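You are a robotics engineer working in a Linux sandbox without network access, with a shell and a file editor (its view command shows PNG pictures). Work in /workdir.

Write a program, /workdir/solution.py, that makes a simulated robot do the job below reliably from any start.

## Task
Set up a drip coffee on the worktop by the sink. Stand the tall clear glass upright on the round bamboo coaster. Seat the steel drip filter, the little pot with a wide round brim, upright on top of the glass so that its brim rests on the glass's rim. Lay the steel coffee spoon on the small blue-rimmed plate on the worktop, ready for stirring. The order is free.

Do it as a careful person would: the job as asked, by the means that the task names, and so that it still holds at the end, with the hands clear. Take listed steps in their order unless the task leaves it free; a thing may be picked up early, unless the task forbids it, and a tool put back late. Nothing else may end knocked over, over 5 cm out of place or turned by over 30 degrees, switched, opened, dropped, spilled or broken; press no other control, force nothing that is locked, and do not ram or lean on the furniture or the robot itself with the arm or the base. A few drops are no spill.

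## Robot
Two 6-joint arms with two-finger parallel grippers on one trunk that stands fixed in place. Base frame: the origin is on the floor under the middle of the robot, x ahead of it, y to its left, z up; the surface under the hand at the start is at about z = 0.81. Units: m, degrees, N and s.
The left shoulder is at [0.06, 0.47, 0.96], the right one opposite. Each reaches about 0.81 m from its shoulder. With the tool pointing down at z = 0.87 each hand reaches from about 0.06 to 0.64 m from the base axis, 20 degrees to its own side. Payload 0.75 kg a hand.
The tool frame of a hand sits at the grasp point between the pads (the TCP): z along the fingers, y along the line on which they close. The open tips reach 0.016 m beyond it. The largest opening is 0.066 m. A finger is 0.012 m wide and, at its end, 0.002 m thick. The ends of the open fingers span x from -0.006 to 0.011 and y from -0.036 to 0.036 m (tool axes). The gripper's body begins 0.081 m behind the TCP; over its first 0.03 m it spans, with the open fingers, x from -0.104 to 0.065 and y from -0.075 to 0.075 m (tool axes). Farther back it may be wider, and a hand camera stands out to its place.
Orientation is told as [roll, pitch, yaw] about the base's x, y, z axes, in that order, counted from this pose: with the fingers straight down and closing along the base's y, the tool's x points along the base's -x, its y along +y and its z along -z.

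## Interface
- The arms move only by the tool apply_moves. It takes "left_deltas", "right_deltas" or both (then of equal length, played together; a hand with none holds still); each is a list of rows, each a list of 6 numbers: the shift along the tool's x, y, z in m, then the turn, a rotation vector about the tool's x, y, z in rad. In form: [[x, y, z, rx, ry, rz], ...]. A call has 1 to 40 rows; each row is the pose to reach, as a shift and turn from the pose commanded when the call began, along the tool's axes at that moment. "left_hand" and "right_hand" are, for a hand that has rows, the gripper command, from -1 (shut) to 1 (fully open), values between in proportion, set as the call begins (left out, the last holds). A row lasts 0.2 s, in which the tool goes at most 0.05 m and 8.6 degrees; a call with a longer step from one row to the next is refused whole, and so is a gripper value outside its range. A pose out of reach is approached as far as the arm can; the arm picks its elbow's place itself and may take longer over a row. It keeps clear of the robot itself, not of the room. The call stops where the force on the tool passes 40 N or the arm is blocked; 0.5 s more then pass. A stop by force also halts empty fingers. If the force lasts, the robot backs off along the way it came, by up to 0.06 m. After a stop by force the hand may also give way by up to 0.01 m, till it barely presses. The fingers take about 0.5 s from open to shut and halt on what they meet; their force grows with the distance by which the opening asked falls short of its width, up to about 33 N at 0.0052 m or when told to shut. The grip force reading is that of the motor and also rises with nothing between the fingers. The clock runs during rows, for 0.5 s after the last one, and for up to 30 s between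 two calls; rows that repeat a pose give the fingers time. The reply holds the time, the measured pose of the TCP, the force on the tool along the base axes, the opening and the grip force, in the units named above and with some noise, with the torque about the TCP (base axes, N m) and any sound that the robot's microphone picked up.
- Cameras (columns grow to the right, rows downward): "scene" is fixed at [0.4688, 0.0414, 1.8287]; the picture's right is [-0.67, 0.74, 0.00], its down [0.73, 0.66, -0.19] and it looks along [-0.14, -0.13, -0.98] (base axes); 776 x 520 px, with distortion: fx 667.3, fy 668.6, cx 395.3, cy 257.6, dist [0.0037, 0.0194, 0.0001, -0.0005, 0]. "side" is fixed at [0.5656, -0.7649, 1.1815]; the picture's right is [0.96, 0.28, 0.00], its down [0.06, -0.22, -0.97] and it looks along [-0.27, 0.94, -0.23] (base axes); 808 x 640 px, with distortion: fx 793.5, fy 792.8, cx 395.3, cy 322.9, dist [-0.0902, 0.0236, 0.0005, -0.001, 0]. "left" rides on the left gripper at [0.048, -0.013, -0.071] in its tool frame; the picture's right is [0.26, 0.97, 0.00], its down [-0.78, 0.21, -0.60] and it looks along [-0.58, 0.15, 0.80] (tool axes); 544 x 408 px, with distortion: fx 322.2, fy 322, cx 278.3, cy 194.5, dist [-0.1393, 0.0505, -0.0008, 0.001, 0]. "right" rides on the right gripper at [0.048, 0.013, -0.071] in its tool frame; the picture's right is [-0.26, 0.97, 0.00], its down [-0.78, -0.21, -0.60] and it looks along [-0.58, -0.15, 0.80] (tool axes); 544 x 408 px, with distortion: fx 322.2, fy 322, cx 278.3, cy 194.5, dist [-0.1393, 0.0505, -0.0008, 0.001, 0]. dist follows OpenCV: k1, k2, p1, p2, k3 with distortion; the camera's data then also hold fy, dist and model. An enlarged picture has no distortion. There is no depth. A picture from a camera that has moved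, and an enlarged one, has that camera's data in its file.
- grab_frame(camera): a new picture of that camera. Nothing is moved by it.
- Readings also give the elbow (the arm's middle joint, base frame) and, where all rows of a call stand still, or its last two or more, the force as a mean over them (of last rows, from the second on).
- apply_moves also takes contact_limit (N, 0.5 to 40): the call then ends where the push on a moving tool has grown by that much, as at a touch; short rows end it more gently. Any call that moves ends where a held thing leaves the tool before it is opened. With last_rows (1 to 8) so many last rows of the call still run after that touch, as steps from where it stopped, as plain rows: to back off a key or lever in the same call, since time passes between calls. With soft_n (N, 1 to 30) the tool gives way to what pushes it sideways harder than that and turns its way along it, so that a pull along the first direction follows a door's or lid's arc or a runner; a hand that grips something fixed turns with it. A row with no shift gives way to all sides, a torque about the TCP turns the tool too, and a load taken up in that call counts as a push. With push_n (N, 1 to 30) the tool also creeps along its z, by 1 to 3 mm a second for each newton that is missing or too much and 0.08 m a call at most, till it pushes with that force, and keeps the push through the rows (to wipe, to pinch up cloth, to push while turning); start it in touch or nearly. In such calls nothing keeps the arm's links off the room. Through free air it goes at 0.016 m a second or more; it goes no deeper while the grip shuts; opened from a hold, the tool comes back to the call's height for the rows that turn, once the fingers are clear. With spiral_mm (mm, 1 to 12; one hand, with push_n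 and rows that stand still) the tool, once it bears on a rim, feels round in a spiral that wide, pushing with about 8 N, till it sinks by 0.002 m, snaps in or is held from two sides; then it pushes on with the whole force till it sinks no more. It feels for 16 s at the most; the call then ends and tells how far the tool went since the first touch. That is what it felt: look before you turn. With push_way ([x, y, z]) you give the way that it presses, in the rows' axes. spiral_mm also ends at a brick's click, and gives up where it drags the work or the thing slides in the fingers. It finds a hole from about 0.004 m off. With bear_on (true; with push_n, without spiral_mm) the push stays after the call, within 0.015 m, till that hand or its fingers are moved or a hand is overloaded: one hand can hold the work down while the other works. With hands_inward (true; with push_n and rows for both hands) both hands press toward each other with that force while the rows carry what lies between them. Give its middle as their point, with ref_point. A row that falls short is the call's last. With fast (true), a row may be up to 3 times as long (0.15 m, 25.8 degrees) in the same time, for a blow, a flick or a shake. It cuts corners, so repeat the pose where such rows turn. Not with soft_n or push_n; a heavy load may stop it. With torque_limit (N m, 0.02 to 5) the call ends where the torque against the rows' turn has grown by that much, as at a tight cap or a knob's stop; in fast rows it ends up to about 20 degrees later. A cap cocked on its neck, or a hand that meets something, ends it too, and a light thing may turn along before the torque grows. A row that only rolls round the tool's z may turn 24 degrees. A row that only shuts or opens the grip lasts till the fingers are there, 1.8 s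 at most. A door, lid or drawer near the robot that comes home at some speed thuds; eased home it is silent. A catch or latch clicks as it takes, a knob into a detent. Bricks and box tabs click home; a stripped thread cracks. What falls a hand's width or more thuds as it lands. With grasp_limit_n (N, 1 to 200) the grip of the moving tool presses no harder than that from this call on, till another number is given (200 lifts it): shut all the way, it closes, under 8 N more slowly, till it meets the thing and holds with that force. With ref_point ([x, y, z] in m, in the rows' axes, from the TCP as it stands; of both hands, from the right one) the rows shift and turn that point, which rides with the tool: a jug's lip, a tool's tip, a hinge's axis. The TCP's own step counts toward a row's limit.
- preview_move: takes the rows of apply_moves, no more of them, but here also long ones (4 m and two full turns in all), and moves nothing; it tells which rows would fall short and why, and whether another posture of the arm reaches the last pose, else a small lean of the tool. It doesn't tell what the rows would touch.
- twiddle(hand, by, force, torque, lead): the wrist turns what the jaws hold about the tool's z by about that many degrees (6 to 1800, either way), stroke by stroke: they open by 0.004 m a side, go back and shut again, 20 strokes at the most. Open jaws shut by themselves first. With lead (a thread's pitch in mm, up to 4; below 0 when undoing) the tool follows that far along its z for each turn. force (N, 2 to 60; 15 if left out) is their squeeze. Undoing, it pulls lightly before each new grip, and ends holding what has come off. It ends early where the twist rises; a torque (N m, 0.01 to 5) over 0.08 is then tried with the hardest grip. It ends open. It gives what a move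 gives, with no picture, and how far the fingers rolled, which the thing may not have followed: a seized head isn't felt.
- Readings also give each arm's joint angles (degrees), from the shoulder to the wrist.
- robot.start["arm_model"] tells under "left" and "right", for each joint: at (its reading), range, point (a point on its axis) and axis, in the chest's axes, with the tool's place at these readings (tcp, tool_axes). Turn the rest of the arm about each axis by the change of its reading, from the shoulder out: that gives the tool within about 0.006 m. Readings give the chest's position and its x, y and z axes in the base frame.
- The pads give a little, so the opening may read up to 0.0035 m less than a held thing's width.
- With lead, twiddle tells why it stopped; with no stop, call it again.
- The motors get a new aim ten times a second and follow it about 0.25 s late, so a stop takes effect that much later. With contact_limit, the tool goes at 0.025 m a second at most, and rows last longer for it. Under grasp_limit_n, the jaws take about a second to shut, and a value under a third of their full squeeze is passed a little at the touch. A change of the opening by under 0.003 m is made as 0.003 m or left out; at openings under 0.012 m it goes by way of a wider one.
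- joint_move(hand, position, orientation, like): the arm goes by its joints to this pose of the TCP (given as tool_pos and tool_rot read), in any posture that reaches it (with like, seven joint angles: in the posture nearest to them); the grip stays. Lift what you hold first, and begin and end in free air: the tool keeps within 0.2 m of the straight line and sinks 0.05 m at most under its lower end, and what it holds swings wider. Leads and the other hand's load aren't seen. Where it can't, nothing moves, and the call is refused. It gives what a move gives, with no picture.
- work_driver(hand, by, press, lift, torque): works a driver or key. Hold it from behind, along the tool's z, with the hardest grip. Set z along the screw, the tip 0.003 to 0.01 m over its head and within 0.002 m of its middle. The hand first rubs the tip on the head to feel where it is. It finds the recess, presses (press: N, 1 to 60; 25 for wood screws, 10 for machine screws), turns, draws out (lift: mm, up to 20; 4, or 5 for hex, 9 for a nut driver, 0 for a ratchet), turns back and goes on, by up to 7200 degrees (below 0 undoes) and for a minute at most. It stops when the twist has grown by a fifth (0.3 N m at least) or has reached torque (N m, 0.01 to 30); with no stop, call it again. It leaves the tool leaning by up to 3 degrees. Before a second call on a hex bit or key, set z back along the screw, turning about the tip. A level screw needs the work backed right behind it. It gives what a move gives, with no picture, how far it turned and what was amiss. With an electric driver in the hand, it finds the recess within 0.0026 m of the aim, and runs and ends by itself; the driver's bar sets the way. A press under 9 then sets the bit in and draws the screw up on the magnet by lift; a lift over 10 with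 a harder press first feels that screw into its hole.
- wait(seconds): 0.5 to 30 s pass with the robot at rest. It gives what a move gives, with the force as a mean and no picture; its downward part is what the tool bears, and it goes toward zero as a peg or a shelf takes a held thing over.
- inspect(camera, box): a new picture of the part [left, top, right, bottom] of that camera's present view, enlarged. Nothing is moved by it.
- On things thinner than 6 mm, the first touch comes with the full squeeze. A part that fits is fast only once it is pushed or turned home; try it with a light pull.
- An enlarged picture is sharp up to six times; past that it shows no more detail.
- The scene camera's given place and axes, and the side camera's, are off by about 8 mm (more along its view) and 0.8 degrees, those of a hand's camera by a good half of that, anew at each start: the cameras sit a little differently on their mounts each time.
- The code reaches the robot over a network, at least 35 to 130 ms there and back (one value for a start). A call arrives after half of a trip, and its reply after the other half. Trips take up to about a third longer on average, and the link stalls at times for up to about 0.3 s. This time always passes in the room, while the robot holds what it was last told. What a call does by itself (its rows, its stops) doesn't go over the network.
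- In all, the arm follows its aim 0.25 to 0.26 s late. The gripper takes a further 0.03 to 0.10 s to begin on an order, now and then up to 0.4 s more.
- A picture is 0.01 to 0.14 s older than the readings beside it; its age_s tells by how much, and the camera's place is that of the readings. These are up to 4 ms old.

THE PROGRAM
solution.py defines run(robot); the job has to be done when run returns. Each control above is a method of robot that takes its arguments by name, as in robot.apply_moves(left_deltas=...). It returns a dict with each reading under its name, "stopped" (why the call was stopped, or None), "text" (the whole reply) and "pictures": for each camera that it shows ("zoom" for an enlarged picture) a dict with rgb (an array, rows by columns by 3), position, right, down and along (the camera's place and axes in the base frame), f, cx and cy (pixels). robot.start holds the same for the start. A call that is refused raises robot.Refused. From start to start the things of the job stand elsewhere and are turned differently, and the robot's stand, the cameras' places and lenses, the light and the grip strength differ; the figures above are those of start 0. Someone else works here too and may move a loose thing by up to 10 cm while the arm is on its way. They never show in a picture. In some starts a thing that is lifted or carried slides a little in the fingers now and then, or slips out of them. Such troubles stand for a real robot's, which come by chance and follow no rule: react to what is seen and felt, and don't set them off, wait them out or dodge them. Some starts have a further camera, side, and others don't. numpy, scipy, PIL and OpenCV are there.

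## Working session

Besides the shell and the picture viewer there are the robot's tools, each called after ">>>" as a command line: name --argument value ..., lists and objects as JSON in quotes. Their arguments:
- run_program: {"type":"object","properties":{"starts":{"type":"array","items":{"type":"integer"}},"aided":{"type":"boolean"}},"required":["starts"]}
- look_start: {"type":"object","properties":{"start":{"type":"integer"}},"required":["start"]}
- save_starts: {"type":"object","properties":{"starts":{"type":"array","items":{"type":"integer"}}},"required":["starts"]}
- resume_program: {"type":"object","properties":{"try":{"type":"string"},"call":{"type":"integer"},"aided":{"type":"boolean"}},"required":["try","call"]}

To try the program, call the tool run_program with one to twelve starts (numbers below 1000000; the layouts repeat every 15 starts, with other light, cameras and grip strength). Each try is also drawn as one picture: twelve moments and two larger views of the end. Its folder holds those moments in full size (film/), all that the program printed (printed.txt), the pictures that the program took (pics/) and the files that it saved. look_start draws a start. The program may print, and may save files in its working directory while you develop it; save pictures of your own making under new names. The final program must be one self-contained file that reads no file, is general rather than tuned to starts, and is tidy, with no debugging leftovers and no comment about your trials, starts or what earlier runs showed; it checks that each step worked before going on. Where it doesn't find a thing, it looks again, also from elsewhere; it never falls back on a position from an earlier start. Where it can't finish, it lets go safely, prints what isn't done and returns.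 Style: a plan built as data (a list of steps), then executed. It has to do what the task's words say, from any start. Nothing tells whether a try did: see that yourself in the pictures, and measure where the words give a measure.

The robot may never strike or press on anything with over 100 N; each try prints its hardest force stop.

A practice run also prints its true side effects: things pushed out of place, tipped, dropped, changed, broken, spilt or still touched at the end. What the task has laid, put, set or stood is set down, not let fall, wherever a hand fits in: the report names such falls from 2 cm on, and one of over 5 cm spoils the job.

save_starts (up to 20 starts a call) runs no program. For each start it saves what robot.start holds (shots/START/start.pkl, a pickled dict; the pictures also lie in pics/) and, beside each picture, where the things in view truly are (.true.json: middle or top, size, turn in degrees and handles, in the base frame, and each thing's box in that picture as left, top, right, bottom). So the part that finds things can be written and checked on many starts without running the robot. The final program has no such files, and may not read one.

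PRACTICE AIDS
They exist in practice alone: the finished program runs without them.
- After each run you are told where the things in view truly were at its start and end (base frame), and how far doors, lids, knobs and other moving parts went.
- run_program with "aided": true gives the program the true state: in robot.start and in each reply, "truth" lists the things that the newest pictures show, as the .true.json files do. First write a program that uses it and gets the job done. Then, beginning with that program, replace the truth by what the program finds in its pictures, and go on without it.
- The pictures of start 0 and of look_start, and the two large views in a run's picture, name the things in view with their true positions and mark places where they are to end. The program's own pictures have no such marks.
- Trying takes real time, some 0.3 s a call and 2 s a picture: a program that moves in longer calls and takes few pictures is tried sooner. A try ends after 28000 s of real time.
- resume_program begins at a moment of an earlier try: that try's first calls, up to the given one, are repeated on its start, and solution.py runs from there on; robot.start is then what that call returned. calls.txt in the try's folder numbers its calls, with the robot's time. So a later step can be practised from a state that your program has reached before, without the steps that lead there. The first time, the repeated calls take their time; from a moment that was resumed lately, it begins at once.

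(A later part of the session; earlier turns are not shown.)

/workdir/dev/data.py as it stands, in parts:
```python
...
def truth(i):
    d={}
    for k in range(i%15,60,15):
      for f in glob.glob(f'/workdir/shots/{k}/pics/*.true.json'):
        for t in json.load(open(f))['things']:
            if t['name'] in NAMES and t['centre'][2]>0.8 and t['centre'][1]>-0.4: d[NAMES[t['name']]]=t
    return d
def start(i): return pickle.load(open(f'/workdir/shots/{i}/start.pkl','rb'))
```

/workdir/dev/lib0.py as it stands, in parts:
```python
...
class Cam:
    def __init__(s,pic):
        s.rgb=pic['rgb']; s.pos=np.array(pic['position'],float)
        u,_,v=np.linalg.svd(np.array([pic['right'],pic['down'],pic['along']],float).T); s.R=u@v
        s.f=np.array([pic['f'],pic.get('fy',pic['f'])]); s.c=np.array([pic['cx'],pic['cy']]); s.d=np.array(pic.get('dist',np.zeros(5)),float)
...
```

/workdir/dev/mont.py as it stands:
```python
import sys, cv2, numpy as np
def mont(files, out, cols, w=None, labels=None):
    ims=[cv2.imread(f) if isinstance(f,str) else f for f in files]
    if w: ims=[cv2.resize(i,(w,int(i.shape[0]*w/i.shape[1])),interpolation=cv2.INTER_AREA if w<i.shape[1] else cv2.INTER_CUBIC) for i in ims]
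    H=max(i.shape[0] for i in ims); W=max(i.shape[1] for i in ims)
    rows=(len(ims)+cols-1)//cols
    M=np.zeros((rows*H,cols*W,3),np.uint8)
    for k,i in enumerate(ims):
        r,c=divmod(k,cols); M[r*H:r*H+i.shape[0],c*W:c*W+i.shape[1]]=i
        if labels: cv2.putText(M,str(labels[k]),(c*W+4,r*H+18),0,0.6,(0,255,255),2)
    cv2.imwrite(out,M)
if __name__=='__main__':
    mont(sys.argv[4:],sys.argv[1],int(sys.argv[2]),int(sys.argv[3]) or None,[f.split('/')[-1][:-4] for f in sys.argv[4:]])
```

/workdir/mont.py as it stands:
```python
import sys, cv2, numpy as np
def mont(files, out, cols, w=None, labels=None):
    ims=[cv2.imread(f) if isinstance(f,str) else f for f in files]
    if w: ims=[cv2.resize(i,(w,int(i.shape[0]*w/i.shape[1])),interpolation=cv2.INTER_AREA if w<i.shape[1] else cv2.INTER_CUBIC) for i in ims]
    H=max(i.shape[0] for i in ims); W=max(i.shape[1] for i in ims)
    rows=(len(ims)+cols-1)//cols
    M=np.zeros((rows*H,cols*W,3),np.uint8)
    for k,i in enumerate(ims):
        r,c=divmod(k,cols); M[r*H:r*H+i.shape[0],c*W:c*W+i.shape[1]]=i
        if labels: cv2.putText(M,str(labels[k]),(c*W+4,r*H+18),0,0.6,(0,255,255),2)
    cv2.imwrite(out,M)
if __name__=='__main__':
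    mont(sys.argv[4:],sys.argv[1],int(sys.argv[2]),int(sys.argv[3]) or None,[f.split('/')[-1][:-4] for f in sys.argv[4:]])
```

View /workdir/v/a.png

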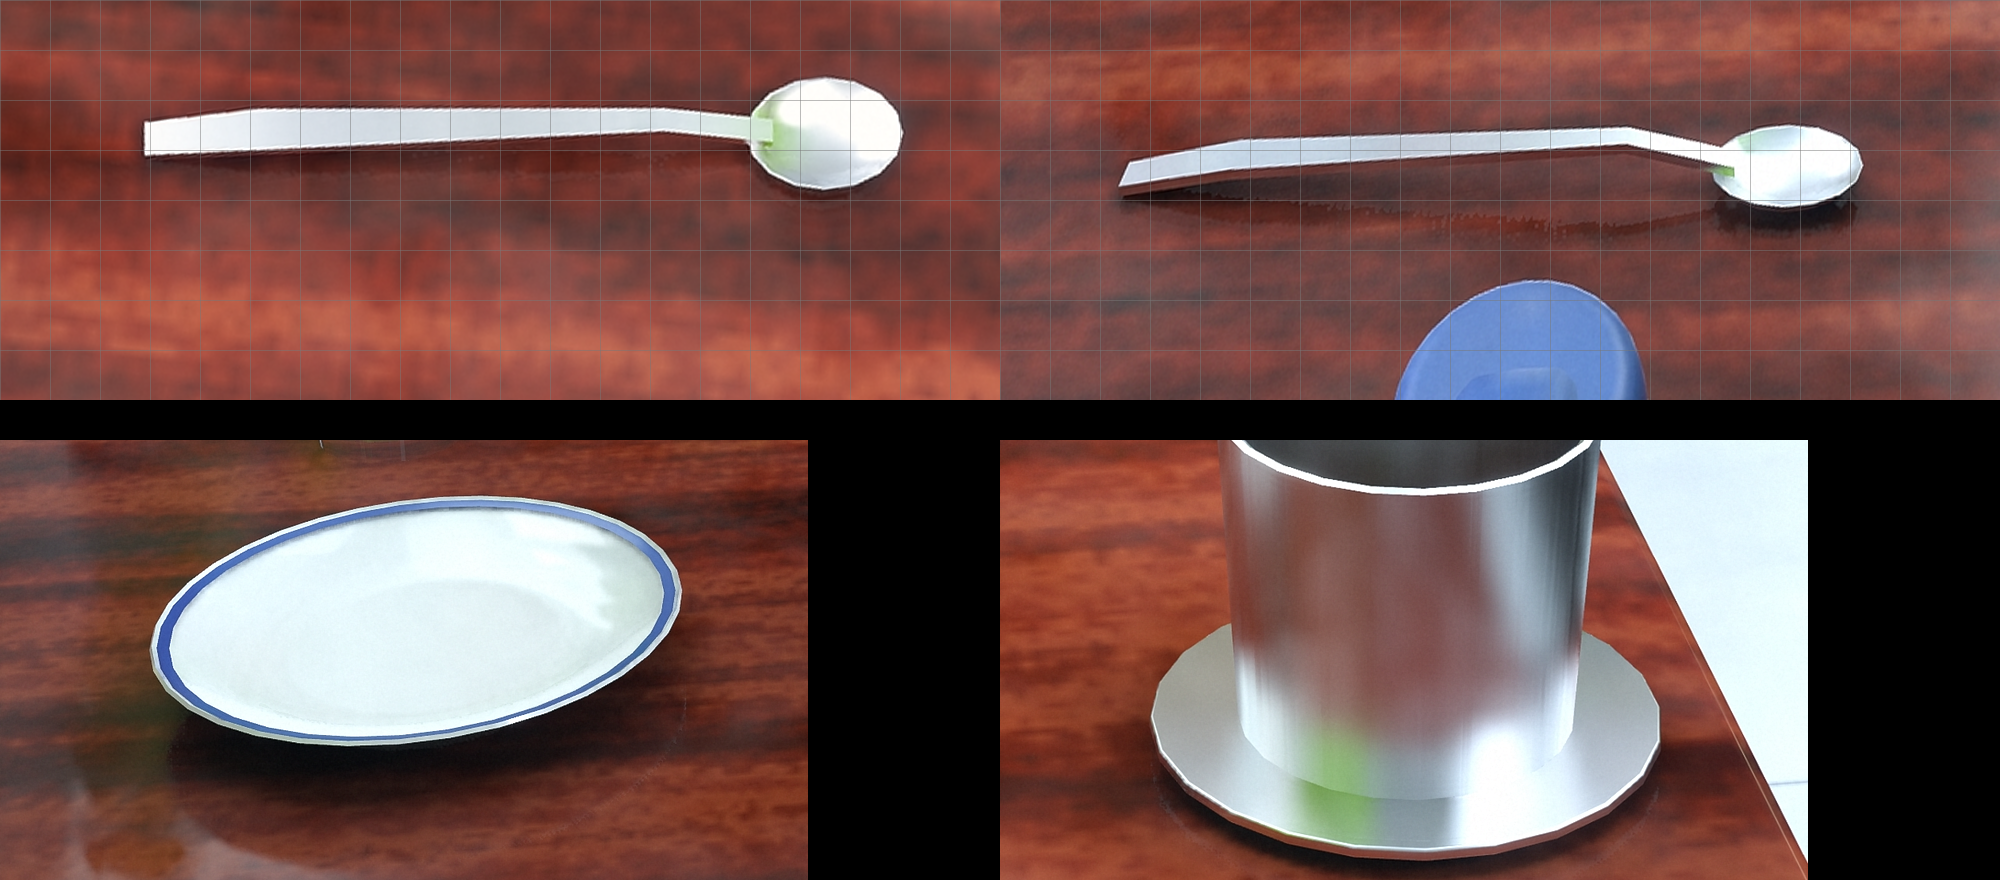

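```bash
mkdir -p /workdir/src; cd /workdir/src; cat > p1_vision.py <<'EOF'
"""Set up a drip coffee: glass on the coaster, spoon on the plate, filter on the glass.

The scene camera finds the things and maps the grain of the worktop. The hand cameras
find their own true pose on that map, and the pose of what the fingers hold, so that the
errors of the arm's readings drop out. All poses are 4 x 4 matrices; units are m and rad.
"""
import copy
import itertools
from collections import namedtuple

import cv2
import numpy as np
from scipy.optimize import least_squares
from scipy.spatial.transform import Rotation

Step = namedtuple("Step", "thing onto")
PLAN = [Step("glass", "coaster"), Step("spoon", "plate"), Step("filter", "glass")]

TOP = 0.81
AREA = np.array([[0.22, -0.45], [0.78, 0.55]])
DEG = np.pi / 180


class Setback(Exception):
    """A step did not go as planned and has to begin anew."""


# ---------------------------------------------------------------- geometry

def frame(position=(0, 0, 0), turn=(0, 0, 0)):
    """Pose(s) from position(s) and rotation vector(s)."""
    position, turn = np.broadcast_arrays(np.asarray(position, float), np.asarray(turn, float))
    pose = np.zeros(position.shape[:-1] + (4, 4))
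    pose[..., :3, :3] = Rotation.from_rotvec(turn.reshape(-1, 3).copy()).as_matrix().reshape(turn.shape + (3,))
    pose[..., :3, 3] = position
    pose[..., 3, 3] = 1
    return pose


def apply(pose, points):
    return points @ np.swapaxes(pose[..., :3, :3], -1, -2) + pose[..., None, :3, 3]


def turn_of(pose):
    return Rotation.from_matrix(pose[:3, :3]).as_rotvec()


def yaw_of(pose):
    return np.arctan2(pose[1, 0], pose[0, 0])


def lean_of(pose):
    return np.arccos(np.clip(pose[2, 2], -1, 1))


def gap(a, b):
    """Horizontal distance of two poses."""
    return np.linalg.norm(a[:2, 3] - b[:2, 3])


def circle(radius, z, count=48):
    angle = np.linspace(0, 2 * np.pi, count, endpoint=False)
    return np.c_[radius * np.cos(angle), radius * np.sin(angle), np.full(count, z)]


def ring(radius, z, count=48):
    """Points of a level circle, each with its tangent."""
    points = circle(radius, z, count)
    return np.c_[points, -points[:, 1] / radius, points[:, 0] / radius, np.zeros(count)]


def line(a, b, count):
    """Points of a straight edge, each with its tangent."""
    a, b = np.array(a, float), np.array(b, float)
    return np.c_[np.linspace(a, b, count), np.tile((b - a) / np.linalg.norm(b - a), (count, 1))]


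# ---------------------------------------------------------------- shapes

class Round:
    """A turned thing, with its origin in the middle of its foot."""

    def __init__(self, radius, height, rings, wall=None, opaque=False):
        self.radius, self.height, self.rings, self.wall, self.opaque = radius, height, rings, wall, opaque

    def wall_radius(self, z):
        (r0, z0), (r1, z1) = self.wall
        return r0 + (r1 - r0) * (z - z0) / (z1 - z0)

    def outline(self, eye):
        """The edges that a camera at `eye` sees, as points with tangents."""
        edges = np.vstack([ring(*r) for r in self.rings])
        if self.wall is None:
            return edges
        (r0, z0), (r1, z1) = self.wall
        if self.opaque:
            edges = edges[(edges[:, 2] >= z1) | ~self.hides(eye, edges[:, :3])]
        side = self.wall_radius(eye[2]) / max(np.hypot(*eye[:2]), 1e-6)
        if side < 0.9:
            for angle in np.arctan2(eye[1], eye[0]) + np.array([-1, 1]) * np.arccos(side):
                way = np.array([np.cos(angle), np.sin(angle)])
                edges = np.vstack([edges, line([*r0 * way, z0], [*r1 * way, z1], 18)[2:-1]])
        return edges

    def hides(self, eye, points, margin=0.0):
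        """Which points lie behind the wall, seen from `eye`."""
        z = np.linspace(self.wall[0][1], self.wall[1][1], 16)
        share = (z - points[:, 2:]) / (eye[2] - points[:, 2:])
        crossing = points[:, None, :2] + share[..., None] * (eye[:2] - points[:, None, :2])
        return ((np.linalg.norm(crossing, axis=2) < self.wall_radius(z) + margin) & (share > 0)).any(1)


class Spoon:
    """An arched flat handle and an oval bowl; the origin lies under the middle, x runs to the bowl."""

    radius, height = 0.075, 0.01
    handle = np.array([[-0.075, 0.0035, 0.002], [-0.053, 0.0044, 0.006],
                       [0.028, 0.0023, 0.010], [0.044, 0.0022, 0.006]])

    def outline(self, eye):
        bowl = ring(1.0, 0.0, 20) * [0.015, 0.011, 1, 1, 0.73, 1] + [0.06, 0, 0.0055, 0, 0, 0]
        edges = [bowl, line(self.handle[0] * [1, -0.5, 1], self.handle[0] * [1, 0.5, 1], 4)]
        for side in ([1, 1, 1], [1, -1, 1]):
            for a, b, count in zip(self.handle, self.handle[1:], (5, 14, 4)):
                edges.append(line(a * side, b * side, count))
        return np.vstack(edges)


class Fingers:
    """The two wedge-shaped fingers in the tool frame, at a given opening."""

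    tip = np.array([0.003, 0, 0.016])

    def __init__(self, opening):
        self.half = opening / 2

    def corners(self, back, side):
        """Corners of a finger's cross-section `back` behind its tip."""
        inner, outer = self.half + 0.093 * back, self.half + 0.002 + 0.417 * back
        near, far = 0.008 + 0.208 * back, -0.0017 - 0.353 * back
        return np.array([[x, side * y, 0.016 - back] for x in (near, far) for y in (outer, inner)])

    def outline(self, eye):
        edges = []
        for side in (-1, 1):
            tip, root = self.corners(0, side), self.corners(0.028, side)
            edges += [line(tip[0], root[0], 14), line(tip[3], root[3], 14), line(tip[1], tip[3], 8)]
        return np.vstack(edges)


SHAPES = {
    "glass": Round(0.0375, 0.115, [(0.037, 0.115), (0.0348, 0.115)], wall=[(0.029, 0.0), (0.037, 0.115)]),
    "filter": Round(0.046, 0.066, [(0.0338, 0.066), (0.0318, 0.066), (0.0457, 0.007)],
                    wall=[(0.0303, 0.008), (0.0338, 0.066)], opaque=True),
    "coaster": Round(0.047, 0.006, [(0.0467, 0.005), (0.044, 0.006), (0.0417, 0.006), (0.025, 0.006)]),
    "plate": Round(0.08, 0.023, [(0.0797, 0.022), (0.0775, 0.022), (0.074, 0.021)]),
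    "spoon": Spoon(),
}


# ---------------------------------------------------------------- pictures

def is_wood(rgb):
    r, g, b = np.moveaxis(rgb, -1, 0)
    return (r > 1.15 * g) & (r > 1.2 * b) & (r > 40) & (g - b < 0.6 * (r - b) + 4)


def is_pale(rgb):
    return (rgb.min(-1) > 0.7 * rgb.max(-1)) & (rgb.max(-1) > 90)


def is_yellow(rgb):
    r, g, b = np.moveaxis(rgb, -1, 0)
    return (r > 100) & (g > 0.65 * r) & (g < 1.05 * r) & (g - b > 0.12 * r)


class View:
    """A picture with the pose of its camera."""

    def __init__(self, picture):
        self.rgb = picture["rgb"].astype(np.float32)
        u, _, v = np.linalg.svd(np.array([picture["right"], picture["down"], picture["along"]], float).T)
        self.pose = frame(picture["position"])
        self.pose[:3, :3] = u @ v
        self.focal = np.array([picture["f"], picture.get("fy", picture["f"])], float)
        self.centre = np.array([picture["cx"], picture["cy"]], float)
        self.dist = np.array(picture.get("dist", np.zeros(5)), float)
        self.clear = np.ones(self.rgb.shape[:2], np.float32)
        self.edge_maps = {}

    def placed(self, pose):
        view = copy.copy(self)
        view.pose = pose
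        return view

    def project(self, points):
        local = (points - self.pose[:3, 3]) @ self.pose[:3, :3]
        depth = np.maximum(local[..., 2], np.hypot(local[..., 0], local[..., 1]) / 3 + 1e-6)
        x, y = local[..., 0] / depth, local[..., 1] / depth
        k1, k2, p1, p2, k3 = self.dist
        r2 = x * x + y * y
        gain = 1 + r2 * (k1 + r2 * (k2 + r2 * k3))
        bent = [x * gain + 2 * p1 * x * y + p2 * (r2 + 2 * x * x), y * gain + 2 * p2 * x * y + p1 * (r2 + 2 * y * y)]
        return np.stack(bent, -1) * self.focal + self.centre

    def sample(self, image, points):
        """Values of an image at a 2-D array of points in space; zero outside of it."""
        return cv2.remap(image, self.project(points).astype(np.float32), None, cv2.INTER_LINEAR)

    def cover(self, points, margin=7):
        """Leave out the part of the picture that these points span."""
        hull = cv2.convexHull(np.round(self.project(points)).astype(np.int32))
        self.clear, self.edge_maps = self.clear.copy(), {}
        cv2.fillConvexPoly(self.clear, hull, 0)
        cv2.polylines(self.clear, [hull], True, 0, margin)

    def edges(self, blur):
        """Per pixel, the direction of the edge (as a doubled angle) times its distinctness."""
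        if blur not in self.edge_maps:
            if blur:
                self.edge_maps[blur] = cv2.GaussianBlur(self.edges(0), (0, 0), blur)
            else:
                smooth = cv2.GaussianBlur(self.rgb, (0, 0), 0.8)
                gx, gy = cv2.Sobel(smooth, -1, 1, 0) / 8, cv2.Sobel(smooth, -1, 0, 1) / 8
                power = (gx * gx + gy * gy).sum(2) + 1e-6
                weight = self.clear / (power + 12 * np.sqrt(power))
                self.edge_maps[0] = np.dstack([(gx * gx - gy * gy).sum(2) * weight, (2 * gx * gy).sum(2) * weight])
        return self.edge_maps[blur]

    def eye(self, pose):
        """The camera's place in the frame of a thing."""
        return (np.linalg.inv(pose) @ self.pose)[:3, 3]

    def visible(self, shape, pose):
        """The shape's edges that lie in the clear part of the picture, and their share of all."""
        edges = shape.outline(self.eye(pose))
        seen = self.sample(self.clear, apply(pose, edges[:, :3])[None])[0] > 0.5
        return edges[seen], seen.mean()

    def agreement(self, edges, poses, blur=0):
        """How well the edges match the picture (-1 to 1) at each of some poses of like direction."""
        points = apply(poses[0], edges[:, :3])
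        along = self.project(points + 1e-4 * edges[:, 3:] @ poses[0, :3, :3].T) - self.project(points)
        angle = 2 * np.arctan2(along[:, 1], along[:, 0])
        across = -np.c_[np.cos(angle), np.sin(angle)]
        parts = np.array_split(poses, len(poses) // 8000 + 1)
        return np.concatenate([(self.sample(self.edges(blur), apply(part, edges[:, :3])) * across).sum(2).mean(1)
                               for part in parts])

    def fit(self, shape, pose, spread, pivot=(0, 0, 0), draws=400):
        """The pose near `pose` at which the shape's edges match best, and how well they do.

        `spread` is how far to search: along, then about, the thing's axes at `pivot`.
        """
        random = np.random.default_rng(0)
        base, back = pose @ frame(pivot), frame(-np.asarray(pivot, float))
        mean, cover = np.zeros(6), np.diag(np.square(spread))
        for _ in range(14):
            steps = np.vstack([mean, random.multivariate_normal(mean, cover, draws, method="eigh")])
            poses = base @ frame(steps[:, :3], steps[:, 3:]) @ back
            edges, share = self.visible(shape, poses[0])
            if share < 0.15:
                return pose, 0.0
            scatter = np.median(self.project(apply(poses[:40], edges[::5, :3])).std(0))
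            blur = max(b for b in (0, 1, 2, 4, 8) if b <= scatter / 2.5)
            best = steps[np.argsort(-self.agreement(edges, poses, blur))[:draws // 16]]
            cover = 0.8 * np.cov(best.T) + 0.2 * cover
            mean = best.mean(0)
        pose = base @ frame(mean[:3], mean[3:]) @ back
        return pose, self.agreement(edges, pose[None])[0]

    def fit_standing(self, name, pose, reach):
        """As `fit`, for a thing that stands level at a known height."""
        return self.fit(SHAPES[name], pose, [reach, reach, 0, 0, 0, 12 * reach if name == "spoon" else 0], draws=240)

    def colours(self, pose, radius, z):
        return self.sample(self.rgb, apply(pose, circle(radius, z))[None])[0]


def grid(cell, z=TOP):
    """Points over the working area, rows along x and columns along y."""
    x, y = np.meshgrid(*(np.arange(low, high - 1e-9, cell) for low, high in AREA.T), indexing="ij")
    return np.dstack([x, y, np.full_like(x, z)])


def likeness(view, name, pose):
    """How well the colours at a pose suit the thing, from 0 to 1."""
    if name == "coaster":
        return is_yellow(view.colours(pose, 0.038, 0.006)).mean()
    if name == "plate":
        band, inside = view.colours(pose, 0.0757, 0.0215), view.colours(pose, 0.064, 0.015)
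        blueness = np.diff(band[:, [0, 2]]) - np.diff(inside[:, [0, 2]])
        return is_pale(inside).mean() * (blueness > 8).mean()
    if name == "filter":
        inside = view.colours(pose, 0.02, 0.066)
        return is_pale(view.colours(pose, 0.041, 0.008)).mean() * 1.0 * (1 - is_wood(inside).mean() * 0.5) \
            * (inside.max(1) < 150).mean() ** 0.3
    if name == "glass":
        inside, outside = (view.colours(pose, radius, 0.115) for radius in (0.031, 0.043))
        return (inside[:, 0] < outside[:, 0]).mean() * (inside.max(1) < 130).mean()
    along = np.linspace([-0.07, 0, 0.005], [0.07, 0, 0.008], 30)
    steel, left, right = (view.sample(view.rgb, apply(pose, along + [0, y, 0])[None])[0] for y in (0, 0.016, -0.016))
    tint = [(c[:, 1] + 5) / (c[:, 0] + 5) for c in (steel, left, right)]
    return (tint[0] > np.minimum(tint[1], tint[2]) + 0.08).mean()


def candidates(view, name, z, count=8):
    """Rough poses of a thing anywhere in the working area, the likeliest first."""
    shape, places, yaws = SHAPES[name], grid(0.003, z).reshape(-1, 3), [0.0]
    if name == "spoon":
        flat = view.sample(view.rgb, grid(0.001, z + 0.006))
        tint = np.minimum((flat[..., 1] + 5) / (flat[..., 0] + 5), 1)
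        ridge = cv2.morphologyEx(cv2.GaussianBlur(tint, (0, 0), 1.2), cv2.MORPH_TOPHAT, np.ones((13, 13)))
        order = np.argsort(-ridge[::2, ::2].ravel())[:900]
        places, yaws = grid(0.002, z).reshape(-1, 3)[order], np.arange(0, 360, 4) * DEG
    found = []
    for yaw in yaws:
        poses = np.tile(frame(turn=(0, 0, yaw)), (len(places) + 1, 1, 1))
        poses[:, :3, 3] = np.vstack([[*AREA.mean(0), z], places])
        edges = shape.outline(None)[::2] if name == "spoon" else ring(*shape.rings[0], 32)
        scores = view.agreement(edges, poses, 1)
        best = np.argsort(-scores)[:max(3, 600 // len(yaws))]
        found += [(scores[i], poses[i]) for i in best]
    kept = []
    for _, pose in sorted(found, key=lambda item: -item[0]):
        if len(kept) < count and all(gap(pose, other) > 0.012 or pose[:3, 0] @ other[:3, 0] < 0 for other in kept):
            kept.append(pose)
    return kept


def find(view, name, z=TOP):
    """The best pose of a thing in a view from above, with a measure of confidence."""
    results = []
    for rough in candidates(view, name, z):
        pose, score = view.fit_standing(name, rough, 0.003)
        results.append((pose, score * likeness(view, name, pose)))
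    return max(results, key=lambda result: result[1])


class Grain:
    """A map of the worktop's wood grain, on which a hand camera finds its own pose."""

    CELL, PATCH = 0.001, 14

    def __init__(self):
        self.points = grid(self.CELL)
        self.map = np.zeros(self.points.shape[:2], np.float32)

    def pattern(self, view):
        """The view's fine grain, laid flat, and where it shows wood."""
        flat = view.sample(view.rgb, self.points)
        wood = is_wood(cv2.GaussianBlur(flat, (0, 0), 1)) & (view.sample(view.clear, self.points) > 0.99)
        wood = cv2.erode(wood.astype(np.float32), np.ones((5, 5)))

        def smooth(image, across, along):
            weight = cv2.GaussianBlur(wood, (0, 0), sigmaX=across, sigmaY=along) + 1e-4
            return cv2.GaussianBlur(image * wood, (0, 0), sigmaX=across, sigmaY=along) / weight

        grey = flat @ np.array([0.5, 0.4, 0.1], np.float32)
        detail = smooth(grey, 0.8, 0.8) - smooth(grey, 3, 3)
        detail -= 0.8 * smooth(detail, 0.3, 5)
        return np.clip(detail / np.sqrt(smooth(detail * detail, 6, 6) + 0.05), -2, 2) * wood, wood

    def learn(self, view):
        pattern, wood = self.pattern(view)
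        self.map = np.where(wood > 0, pattern, self.map)

    def matches(self, view, search):
        """Points where patches of the view seem to lie, and where the map has them."""
        pattern, wood = self.pattern(view)
        half, (rows, columns) = self.PATCH, pattern.shape
        pairs = []
        for i, j in itertools.product(range(half, rows - half, half), range(half, columns - half, half)):
            window = np.s_[i - half:i + half + 1, j - half:j + half + 1]
            if wood[window].mean() < 0.7:
                continue
            top, left = max(0, i - half - search), max(0, j - half - search)
            region = self.map[top:i + half + search + 1, left:j + half + search + 1]
            match = cv2.matchTemplate(region, pattern[window], cv2.TM_CCORR)
            _, peak, _, (b, a) = cv2.minMaxLoc(match)
            inside = 0 < a < match.shape[0] - 1 and 0 < b < match.shape[1] - 1
            if inside and peak > 0.25 * np.square(pattern[window]).sum():
                fine = [(p - r) / (2 * (p - 2 * q + r) - 1e-9) for p, q, r in (match[a - 1:a + 2, b], match[a, b - 1:b + 2])]
                pairs.append([self.points[i, j], self.points[top + a + half, left + b + half] + self.CELL * np.r_[fine, 0]])
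        return np.array(pairs).reshape(-1, 2, 3)

    def locate(self, view):
        """The view at its true pose, or None where it shows too little known wood."""
        for search, tolerance in ((45, 0.008), (6, 0.004)):
            pairs = self.matches(view, search)
            if len(pairs) < 15:
                return None
            seen, mapped = apply(np.linalg.inv(view.pose), pairs[:, 0]), pairs[:, 1].copy()
            rays = seen[:, :2] / seen[:, 2:]
            found, _, _, agreeing = cv2.solvePnPRansac(mapped, rays, np.eye(3), None, iterationsCount=1500,
                                                       reprojectionError=tolerance, flags=cv2.SOLVEPNP_AP3P)
            if not found or len(agreeing) < 12:
                return None
            rays, mapped = rays[agreeing[:, 0]], mapped[agreeing[:, 0]]

            def misfit(step):
                local = apply(np.linalg.inv(view.pose @ frame(step[:3], step[3:])), mapped)
                return (local[:, :2] / local[:, 2:] - rays).ravel()

            step = least_squares(misfit, np.zeros(6), loss="soft_l1", f_scale=0.0015, x_scale=0.01).x
            view = view.placed(view.pose @ frame(step[:3], step[3:]))
        view.support = len(rays)
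        return view
EOF
cd ../dev; cat > t_find.py <<'EOF'
import sys,time; sys.path.insert(0,'../src')
from p1_vision import *; from data import *
from multiprocessing import Pool
def one(i):
    cv2.setNumThreads(1)
    s=start(i); t=truth(i); v=View(s['pictures']['scene']); out={}
    for n in SHAPES:
        t0=time.time(); res=[]
        for r in candidates(v,n,TOP):
            p,sc=v.fit_standing(n,r,0.003); res.append((sc*likeness(v,n,p),sc,p))
        res.sort(key=lambda r:-r[0]); p=res[0][2]
        sec=max([r[0] for r in res if gap(r[2],p)>0.03]+[0])
        out[n]=(p[:2,3]-t[n]['centre'][:2],res[0][0],res[0][1],sec,time.time()-t0,(np.degrees(yaw_of(p))-t[n]['yaw']+180)%360-180,p)
    return out
if __name__=='__main__':
    R=Pool(2).map(one,range(60)); pickle.dump(R,open('find.pkl','wb'))
    for n in SHAPES:
        ok=[np.linalg.norm(r[n][0]-np.median([x[0] for x in r.values()],0))<0.012 and (n!='spoon' or abs(r[n][5])<5) for r in R]
        good=[r[n] for r,o in zip(R,ok) if o]
        print(n,'conf min/med %.2f %.2f'%(min(g[1] for g in good),np.median([g[1] for g in good])),'edge min %.2f'%min(g[2] for g in good),'second max %.2f'%max(g[3] for g in good),'t %.1f'%np.mean([g[4] for g in good]))
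        print('   bad',[(i,round(float(r[n][1]),2),round(float(r[n][5]))) for i,(r,o) in enumerate(zip(R,ok)) if not o])
        print('   low',sorted([(round(float(r[n][1]),2),i) for i,(r,o) in enumerate(zip(R,ok)) if o])[:6])
EOF
time python3 t_find.py
```

```text
glass conf min/med 0.25 0.35 edge min 0.32 second max 0.32 t 0.7
   bad [(29, 0.33, -56), (43, 0.24, 42), (59, 0.24, -56)]
   low [(0.25, 25), (0.26, 28), (0.28, 19), (0.28, 32), (0.29, 0), (0.29, 1)]
filter conf min/med 0.30 0.50 edge min 0.47 second max 0.32 t 0.8
   bad []
   low [(0.3, 57), (0.38, 2), (0.42, 3), (0.42, 33), (0.42, 38), (0.42, 44)]
coaster conf min/med 0.31 0.59 edge min 0.40 second max 0.06 t 0.9
   bad []
   low [(0.31, 16), (0.32, 41), (0.38, 22), (0.39, 26), (0.54, 8), (0.54, 44)]
plate conf min/med 0.22 0.73 edge min 0.49 second max 0.06 t 0.7
   bad []
   low [(0.22, 51), (0.64, 8), (0.64, 22), (0.67, 32), (0.68, 21), (0.68, 25)]
spoon conf min/med 0.44 0.78 edge min 0.53 second max 0.54 t 0.7
   bad [(2, 0.23, 54), (12, 0.31, 146)]
   low [(0.44, 6), (0.48, 53), (0.53, 25), (0.55, 47), (0.64, 22), (0.69, 41)]
real	1m56.509s
user	3m40.501s
sys	0m8.834s
```

```bash
cd /workdir/dev; cat > draw.py <<'EOF'
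import cv2,numpy as np,sys
sys.path.insert(0,'/workdir/src')
from mont import mont
def overlay(v,items,crop=True,size=400,apply=None):
    from p1_vision import apply
    im=np.clip(v.rgb[...,::-1],0,255).astype(np.uint8); U=[]
    for shape,pose in items:
        e=shape.outline(v.eye(pose)); U.append(v.project(apply(pose,e[:,:3])))
    if crop:
        a=U[0]; c=(a.max(0)+a.min(0))/2; s=(a.max(0)-a.min(0)).max()*0.7; k=size/2/s; M=np.array([[k,0,size/2-c[0]*k],[0,k,size/2-c[1]*k]]); im=cv2.warpAffine(im,M,(size,size),flags=cv2.INTER_CUBIC)
    else:
        k=size/im.shape[1]; M=np.array([[k,0,0],[0,k,0.]]); im=cv2.warpAffine(im,M,(size,int(im.shape[0]*k)),flags=cv2.INTER_LINEAR)
    for a,col in zip(U,[(0,255,255),(0,255,0),(255,0,255),(255,255,0),(0,128,255),(255,0,0)]*3):
        for u in a@M[:,:2].T+M[:,2]:
            if np.abs(u).max()<5000: cv2.circle(im,tuple(np.round(u*8).astype(int)),9,col,-1,cv2.LINE_AA,3)
    return im
EOF
python3 - <<'EOF'
from draw import *; from p1_vision import *; from data import *
import glob
R=pickle.load(open('find.pkl','rb')); ims=[]
for i,n in [(29,'glass'),(43,'glass'),(51,'plate'),(57,'filter'),(25,'glass')]:
    v=View(start(i)['pictures']['scene']); ims.append(overlay(v,[(SHAPES[n],R[i][n][6])]))
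L=pickle.load(open(sorted(glob.glob('../runs/*_start2/log.pkl'))[-1],'rb')); t=truth(2)
im2=[]
for nm,cam,r in L[1:]:
    n=NAMES[nm]; v=View(r['pictures']['zoom']); p=frame([*t[n]['centre'][:2],TOP],[0,0,np.radians(t[n]['yaw'])])
    if cam=='scene': p=R[2][n][6] if n!='spoon' else p
    p,sc=v.fit(SHAPES[n],p,[.008,.008,.006,0,0,0.05*(n=='spoon')]); p,sc=v.fit(SHAPES[n],p,[.001,.001,.006,0.01,0.01,0.01*(n=='spoon')]); print(n,cam,np.round(p[:3,3]-[*t[n]['centre'][:2],TOP],4),round(sc,2),np.degrees(lean_of(p)).round(1))
    (ims if cam=='scene' else im2).append(overlay(v,[(SHAPES[n],p)]))
mont(ims+im2,'../v/a.png',5)
EOF
```

```text
spoon scene [0.003  0.0117 0.0046] 0.83 1.5
spoon side [-0.0018 -0.0079  0.002 ] 0.68 0.8
plate scene [0.0033 0.0081 0.0104] 0.84 0.4
plate side [-0.0018 -0.0059  0.0012] 0.8 0.4
filter scene [0.0035 0.0077 0.0098] 0.72 0.3
filter side [-0.0014 -0.0062  0.0029] 0.66 0.3
glass scene [0.0033 0.0097 0.0238] 0.45 2.2
glass side [ 0.0004 -0.0237 -0.0013] 0.46 0.3
coaster scene [0.0046 0.0077 0.0085] 0.71 0.5
coaster side [-0.0013 -0.0081  0.0032] 0.6 0.5
```

View /workdir/v/a.png

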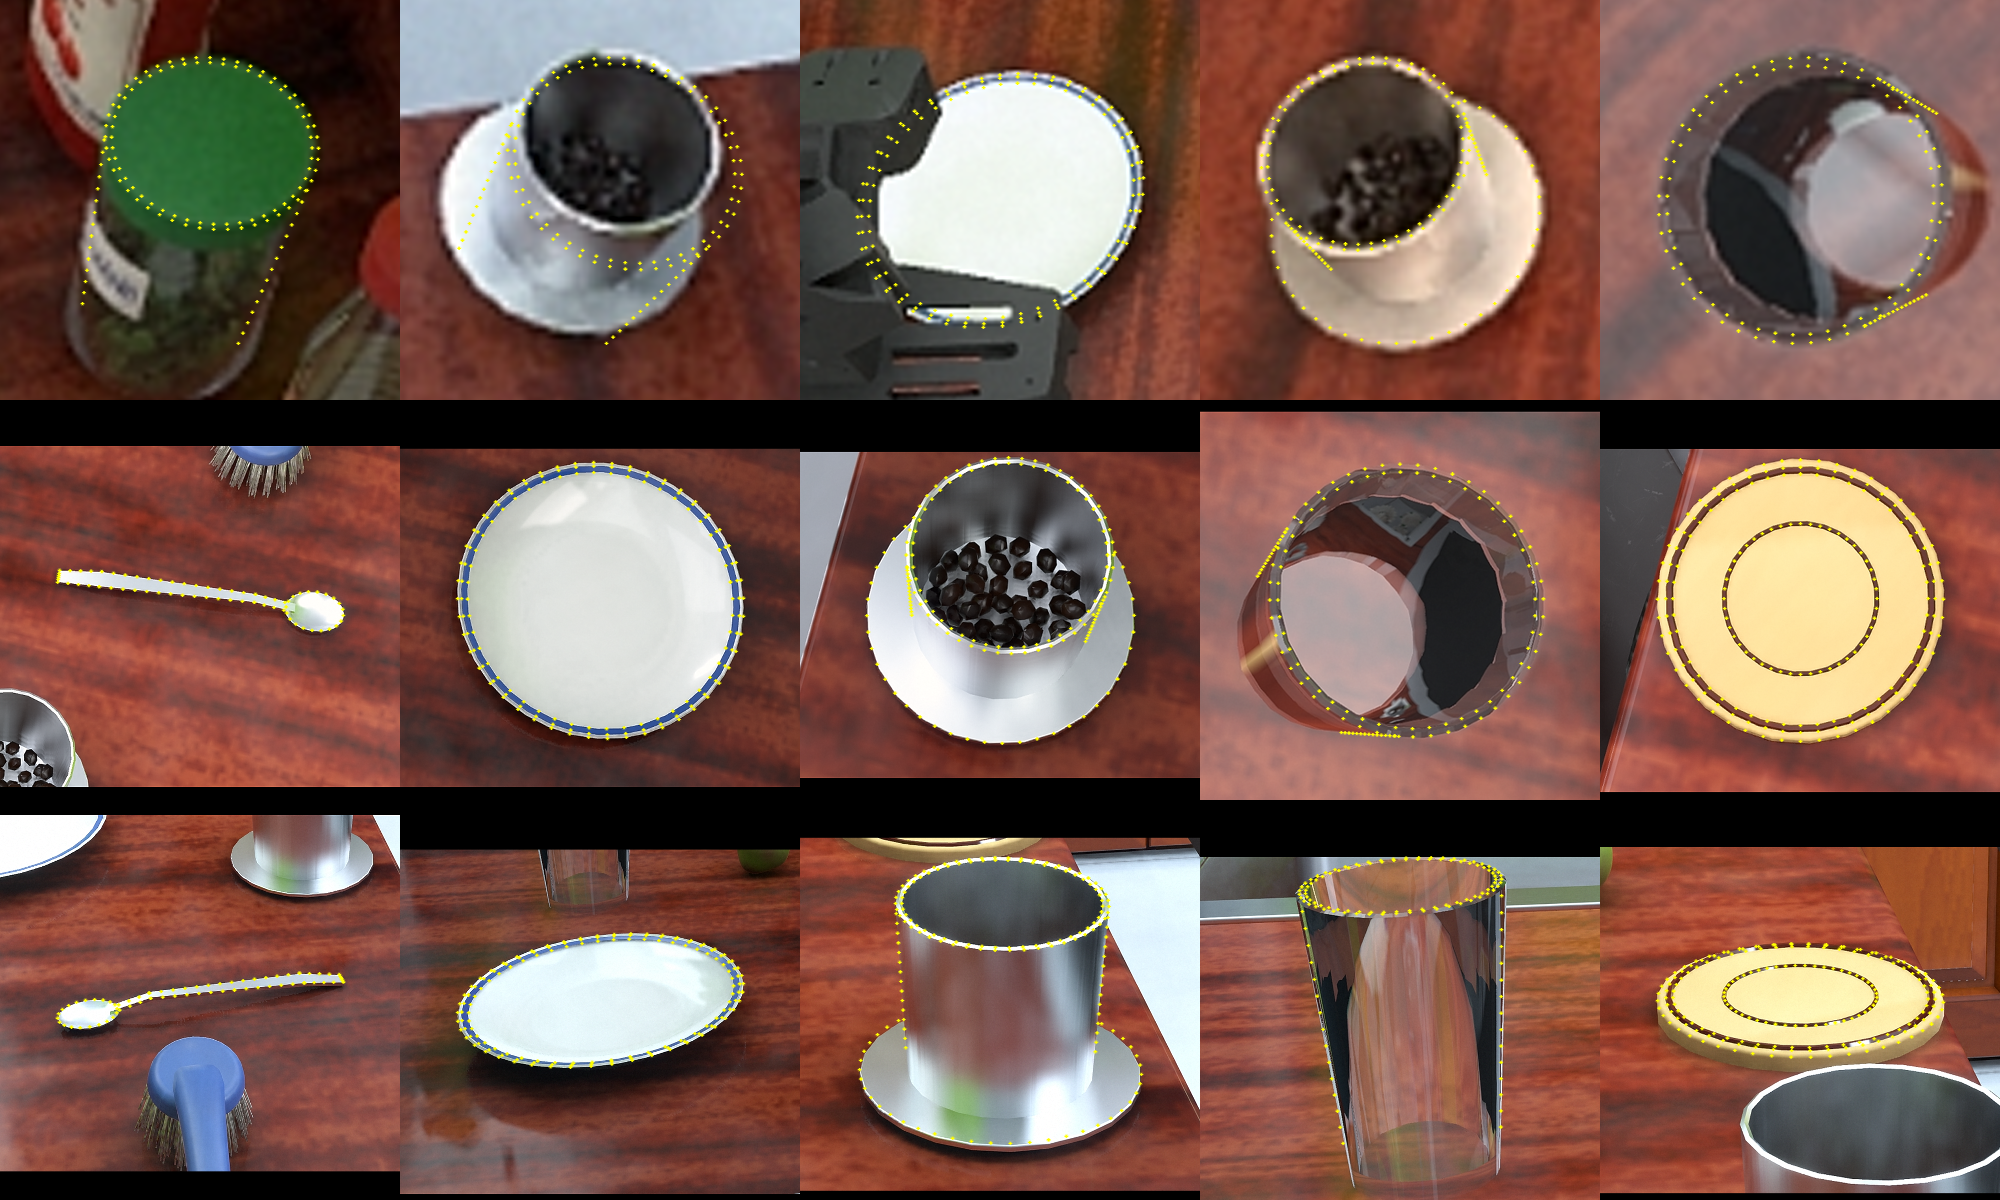

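```bash
cd /workdir/dev; python3 - <<'EOF'
from draw import *; from p1_vision import *; from data import *
import glob
L=pickle.load(open(sorted(glob.glob('../runs/*_start2/log.pkl'))[-1],'rb')); t=truth(2)
V={(NAMES[a],b):View(r['pictures']['zoom']) for a,b,r in L[1:]}
def scan(v,p,f,rs):
    s=[v.agreement(f(r),p[None])[0] for r in rs]; s=np.array(s); return [(round(rs[k]*1000,1),round(float(s[k]),2)) for k in range(1,len(s)-1) if s[k]==s[max(0,k-4):k+5].max() and s[k]>0.5*s.max()]
for ro,ri in[(0.0372,0.035),(0.0375,0.0353),(0.0375,0.0355),(0.0377,0.0355),(0.0374,0.0356)]:
  for rb in(0.029,0.030,0.031):
    g=Round(0.0375,0.115,[(ro,.115),(ri,.115)],wall=[(rb,0),(ro,.115)]); o=[]
    for cam,off in(('scene',[.0033,.009,.0095]),('side',[-.0015,-.007,.002])):
        p,sc=V['glass',cam].fit(g,frame(np.r_[t['glass']['centre'][:2],TOP]+off),[.002,.006,.005,0,0,0]); o+=[np.round((p[:3,3]-np.r_[t['glass']['centre'][:2],TOP]-off)*1000,1),round(sc,2)]
    print(ro,ri,rb,*o)
v=V['filter','side']; p,_=v.fit(SHAPES['filter'],frame(np.r_[t['filter']['centre'][:2],TOP]+[-.0014,-.0062,.0029]),[.001,.002,.001,0,0,0])
print('brim z',scan(v,p,lambda z:ring(0.0457,z)[4:20],np.arange(0,0.014,0.0001)))
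for r0 in(0.0295,0.03,0.0303):
  print('wall',r0,scan(v,p,lambda r:Round(0,0,[(0,0.001)],wall=[(r0,.008),(r,.066)]).outline(v.eye(p))[48:] ,np.arange(0.032,0.035,0.0001)))
# scale from the plate and coaster against the scale from the true layout
R=pickle.load(open('find.pkl','rb')); rows=[]
for i in range(60):
    if i in(51,16,41,22,26): continue
    v=View(start(i)['pictures']['scene']); tt=truth(i); H=v.pose[2,3]-TOP; dz={}; P={}
    for n in('plate','coaster','filter'):
        p,_=v.fit(SHAPES[n],R[i][n][6],[.002,.002,.012,0,0,0]); dz[n]=p[2,3]-TOP; P[n]=p[:3,3]
    d=lambda a,b:np.linalg.norm(P[a]-P[b])/np.linalg.norm(np.subtract(tt[a]['centre'][:2],tt[b]['centre'][:2]))
    Q=[R[i][n][6][:2,3] for n in('plate','coaster')]; sc=np.linalg.norm(Q[0]-Q[1])/np.linalg.norm(np.subtract(tt['plate']['centre'][:2],tt['coaster']['centre'][:2]))
    rows.append([dz['plate'],dz['coaster'],dz['filter'],H*(1-1/sc)])
rows=np.array(rows)*1000; print(rows.mean(0),rows.std(0),(rows[:,:3]-rows[:,3:]).mean(0),(rows[:,:3]-rows[:,3:]).std(0),np.abs(rows).max(0))
EOF
```

```text
0.0372 0.035 0.029 [-2.3 -2.5 12.6] 0.36 [  1.3 -13.1  -2.6] 0.42
0.0372 0.035 0.03 [-2.4 -2.6 13.2] 0.35 [  2.5 -20.6  -4.6] 0.41
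0.0372 0.035 0.031 [-2.4 -2.6 13.5] 0.34 [  2.5 -20.4  -4.5] 0.36
0.0375 0.0353 0.029 [ 0.1 -0.4  0.7] 0.37 [  1.8 -18.2  -4. ] 0.43
0.0375 0.0353 0.03 [-0.9 -1.2  4.7] 0.35 [  3.3 -26.2  -6.2] 0.42
0.0375 0.0353 0.031 [-1.5 -1.8 11.2] 0.34 [  3.1 -25.2  -6. ] 0.37
0.0375 0.0355 0.029 [-0.4 -1.   6.6] 0.36 [  1.9 -18.6  -4.2] 0.44
0.0375 0.0355 0.03 [-1.2 -1.3  6.4] 0.35 [  3.  -24.9  -5.9] 0.42
0.0375 0.0355 0.031 [-1.3 -1.3  6.7] 0.34 [  3.3 -26.6  -6.4] 0.38
0.0377 0.0355 0.029 [ 0.2 -0.3  2.9] 0.38 [  2.3 -21.7  -5. ] 0.43
0.0377 0.0355 0.03 [-0.3 -0.6  4.6] 0.35 [  3.6 -29.3  -7.1] 0.42
0.0377 0.0355 0.031 [-0.4 -0.7  4.9] 0.34 [  3.7 -29.6  -7.2] 0.38
0.0374 0.0356 0.029 [  2.3   2.5 -10.8] 0.36 [  1.9 -18.4  -4.1] 0.44
0.0374 0.0356 0.03 [-2.1 -2.4 12.6] 0.37 [  2.9 -23.4  -5.5] 0.42
0.0374 0.0356 0.031 [-2.2 -2.5 13.1] 0.36 [  3.2 -25.6  -6.1] 0.38
brim z [(np.float64(4.2), 0.73), (np.float64(6.0), 0.85)]
wall 0.0295 [(np.float64(33.0), 0.32), (np.float64(34.1), 0.42)]
wall 0.03 [(np.float64(33.8), 0.58)]
wall 0.0303 [(np.float64(32.8), 0.45), (np.float64(33.7), 0.56)]
[ 10.52072831  -9.45959435 -10.66222243  -1.95657892] [ 6.94054308 14.67562325 15.638452   11.79645611] [12.47730723 -7.50301543 -8.7056435 ] [10.3950869  15.10216754 17.40323562] [23.7103998  41.58504076 39.42880428 30.46028313]/workdir/src/p1_vision.py:69: RuntimeWarning: invalid value encountered in divide
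  return np.c_[points, -points[:, 1] / radius, points[:, 0] / radius, np.zeros(count)]
```

```bash
cd /workdir/dev; python3 - <<'EOF'
from draw import *; from p1_vision import *; from data import *
import glob
L=pickle.load(open(sorted(glob.glob('../runs/*_start2/log.pkl'))[-1],'rb')); t=truth(2)
V={(NAMES[a],b):View(r['pictures']['zoom']) for a,b,r in L[1:]}
v=V['glass','scene']; c=np.r_[t['glass']['centre'][:2],TOP]+[.0033,.009,.0095]
def g(im): return ((np.clip(im,0,255)[...,::-1]/255)**0.6*255).astype(np.uint8)
A,B=np.meshgrid(np.arange(-.045,.045,.0001),np.arange(-.045,.045,.0001),indexing='ij')
a=g(v.sample(v.rgb,c+np.dstack([A,B,A*0+.115])))
v=V['glass','side']; c=np.r_[t['glass']['centre'][:2],TOP]+[-.0013,-.008,.002]; e=v.pose[:3,3]-c; e[2]=0; e/=np.linalg.norm(e); s=np.array([-e[1],e[0],0])
Z,S=np.meshgrid(np.arange(.135,-.015,-.000167),np.arange(-.05,.05,.000167),indexing='ij')
b=g(v.sample(v.rgb,c+S[...,None]*s+Z[...,None]*np.array([0,0,1.])))
for k in range(0,900,100): a[k,::4]=255; a[::4,k]=255
for k in range(0,600,60): b[::4,k]=255
for k in range(0,899,60): b[k,::4]=255
mont([a,b],'../v/a.png',2)
EOF
```

```text
(no output)
```

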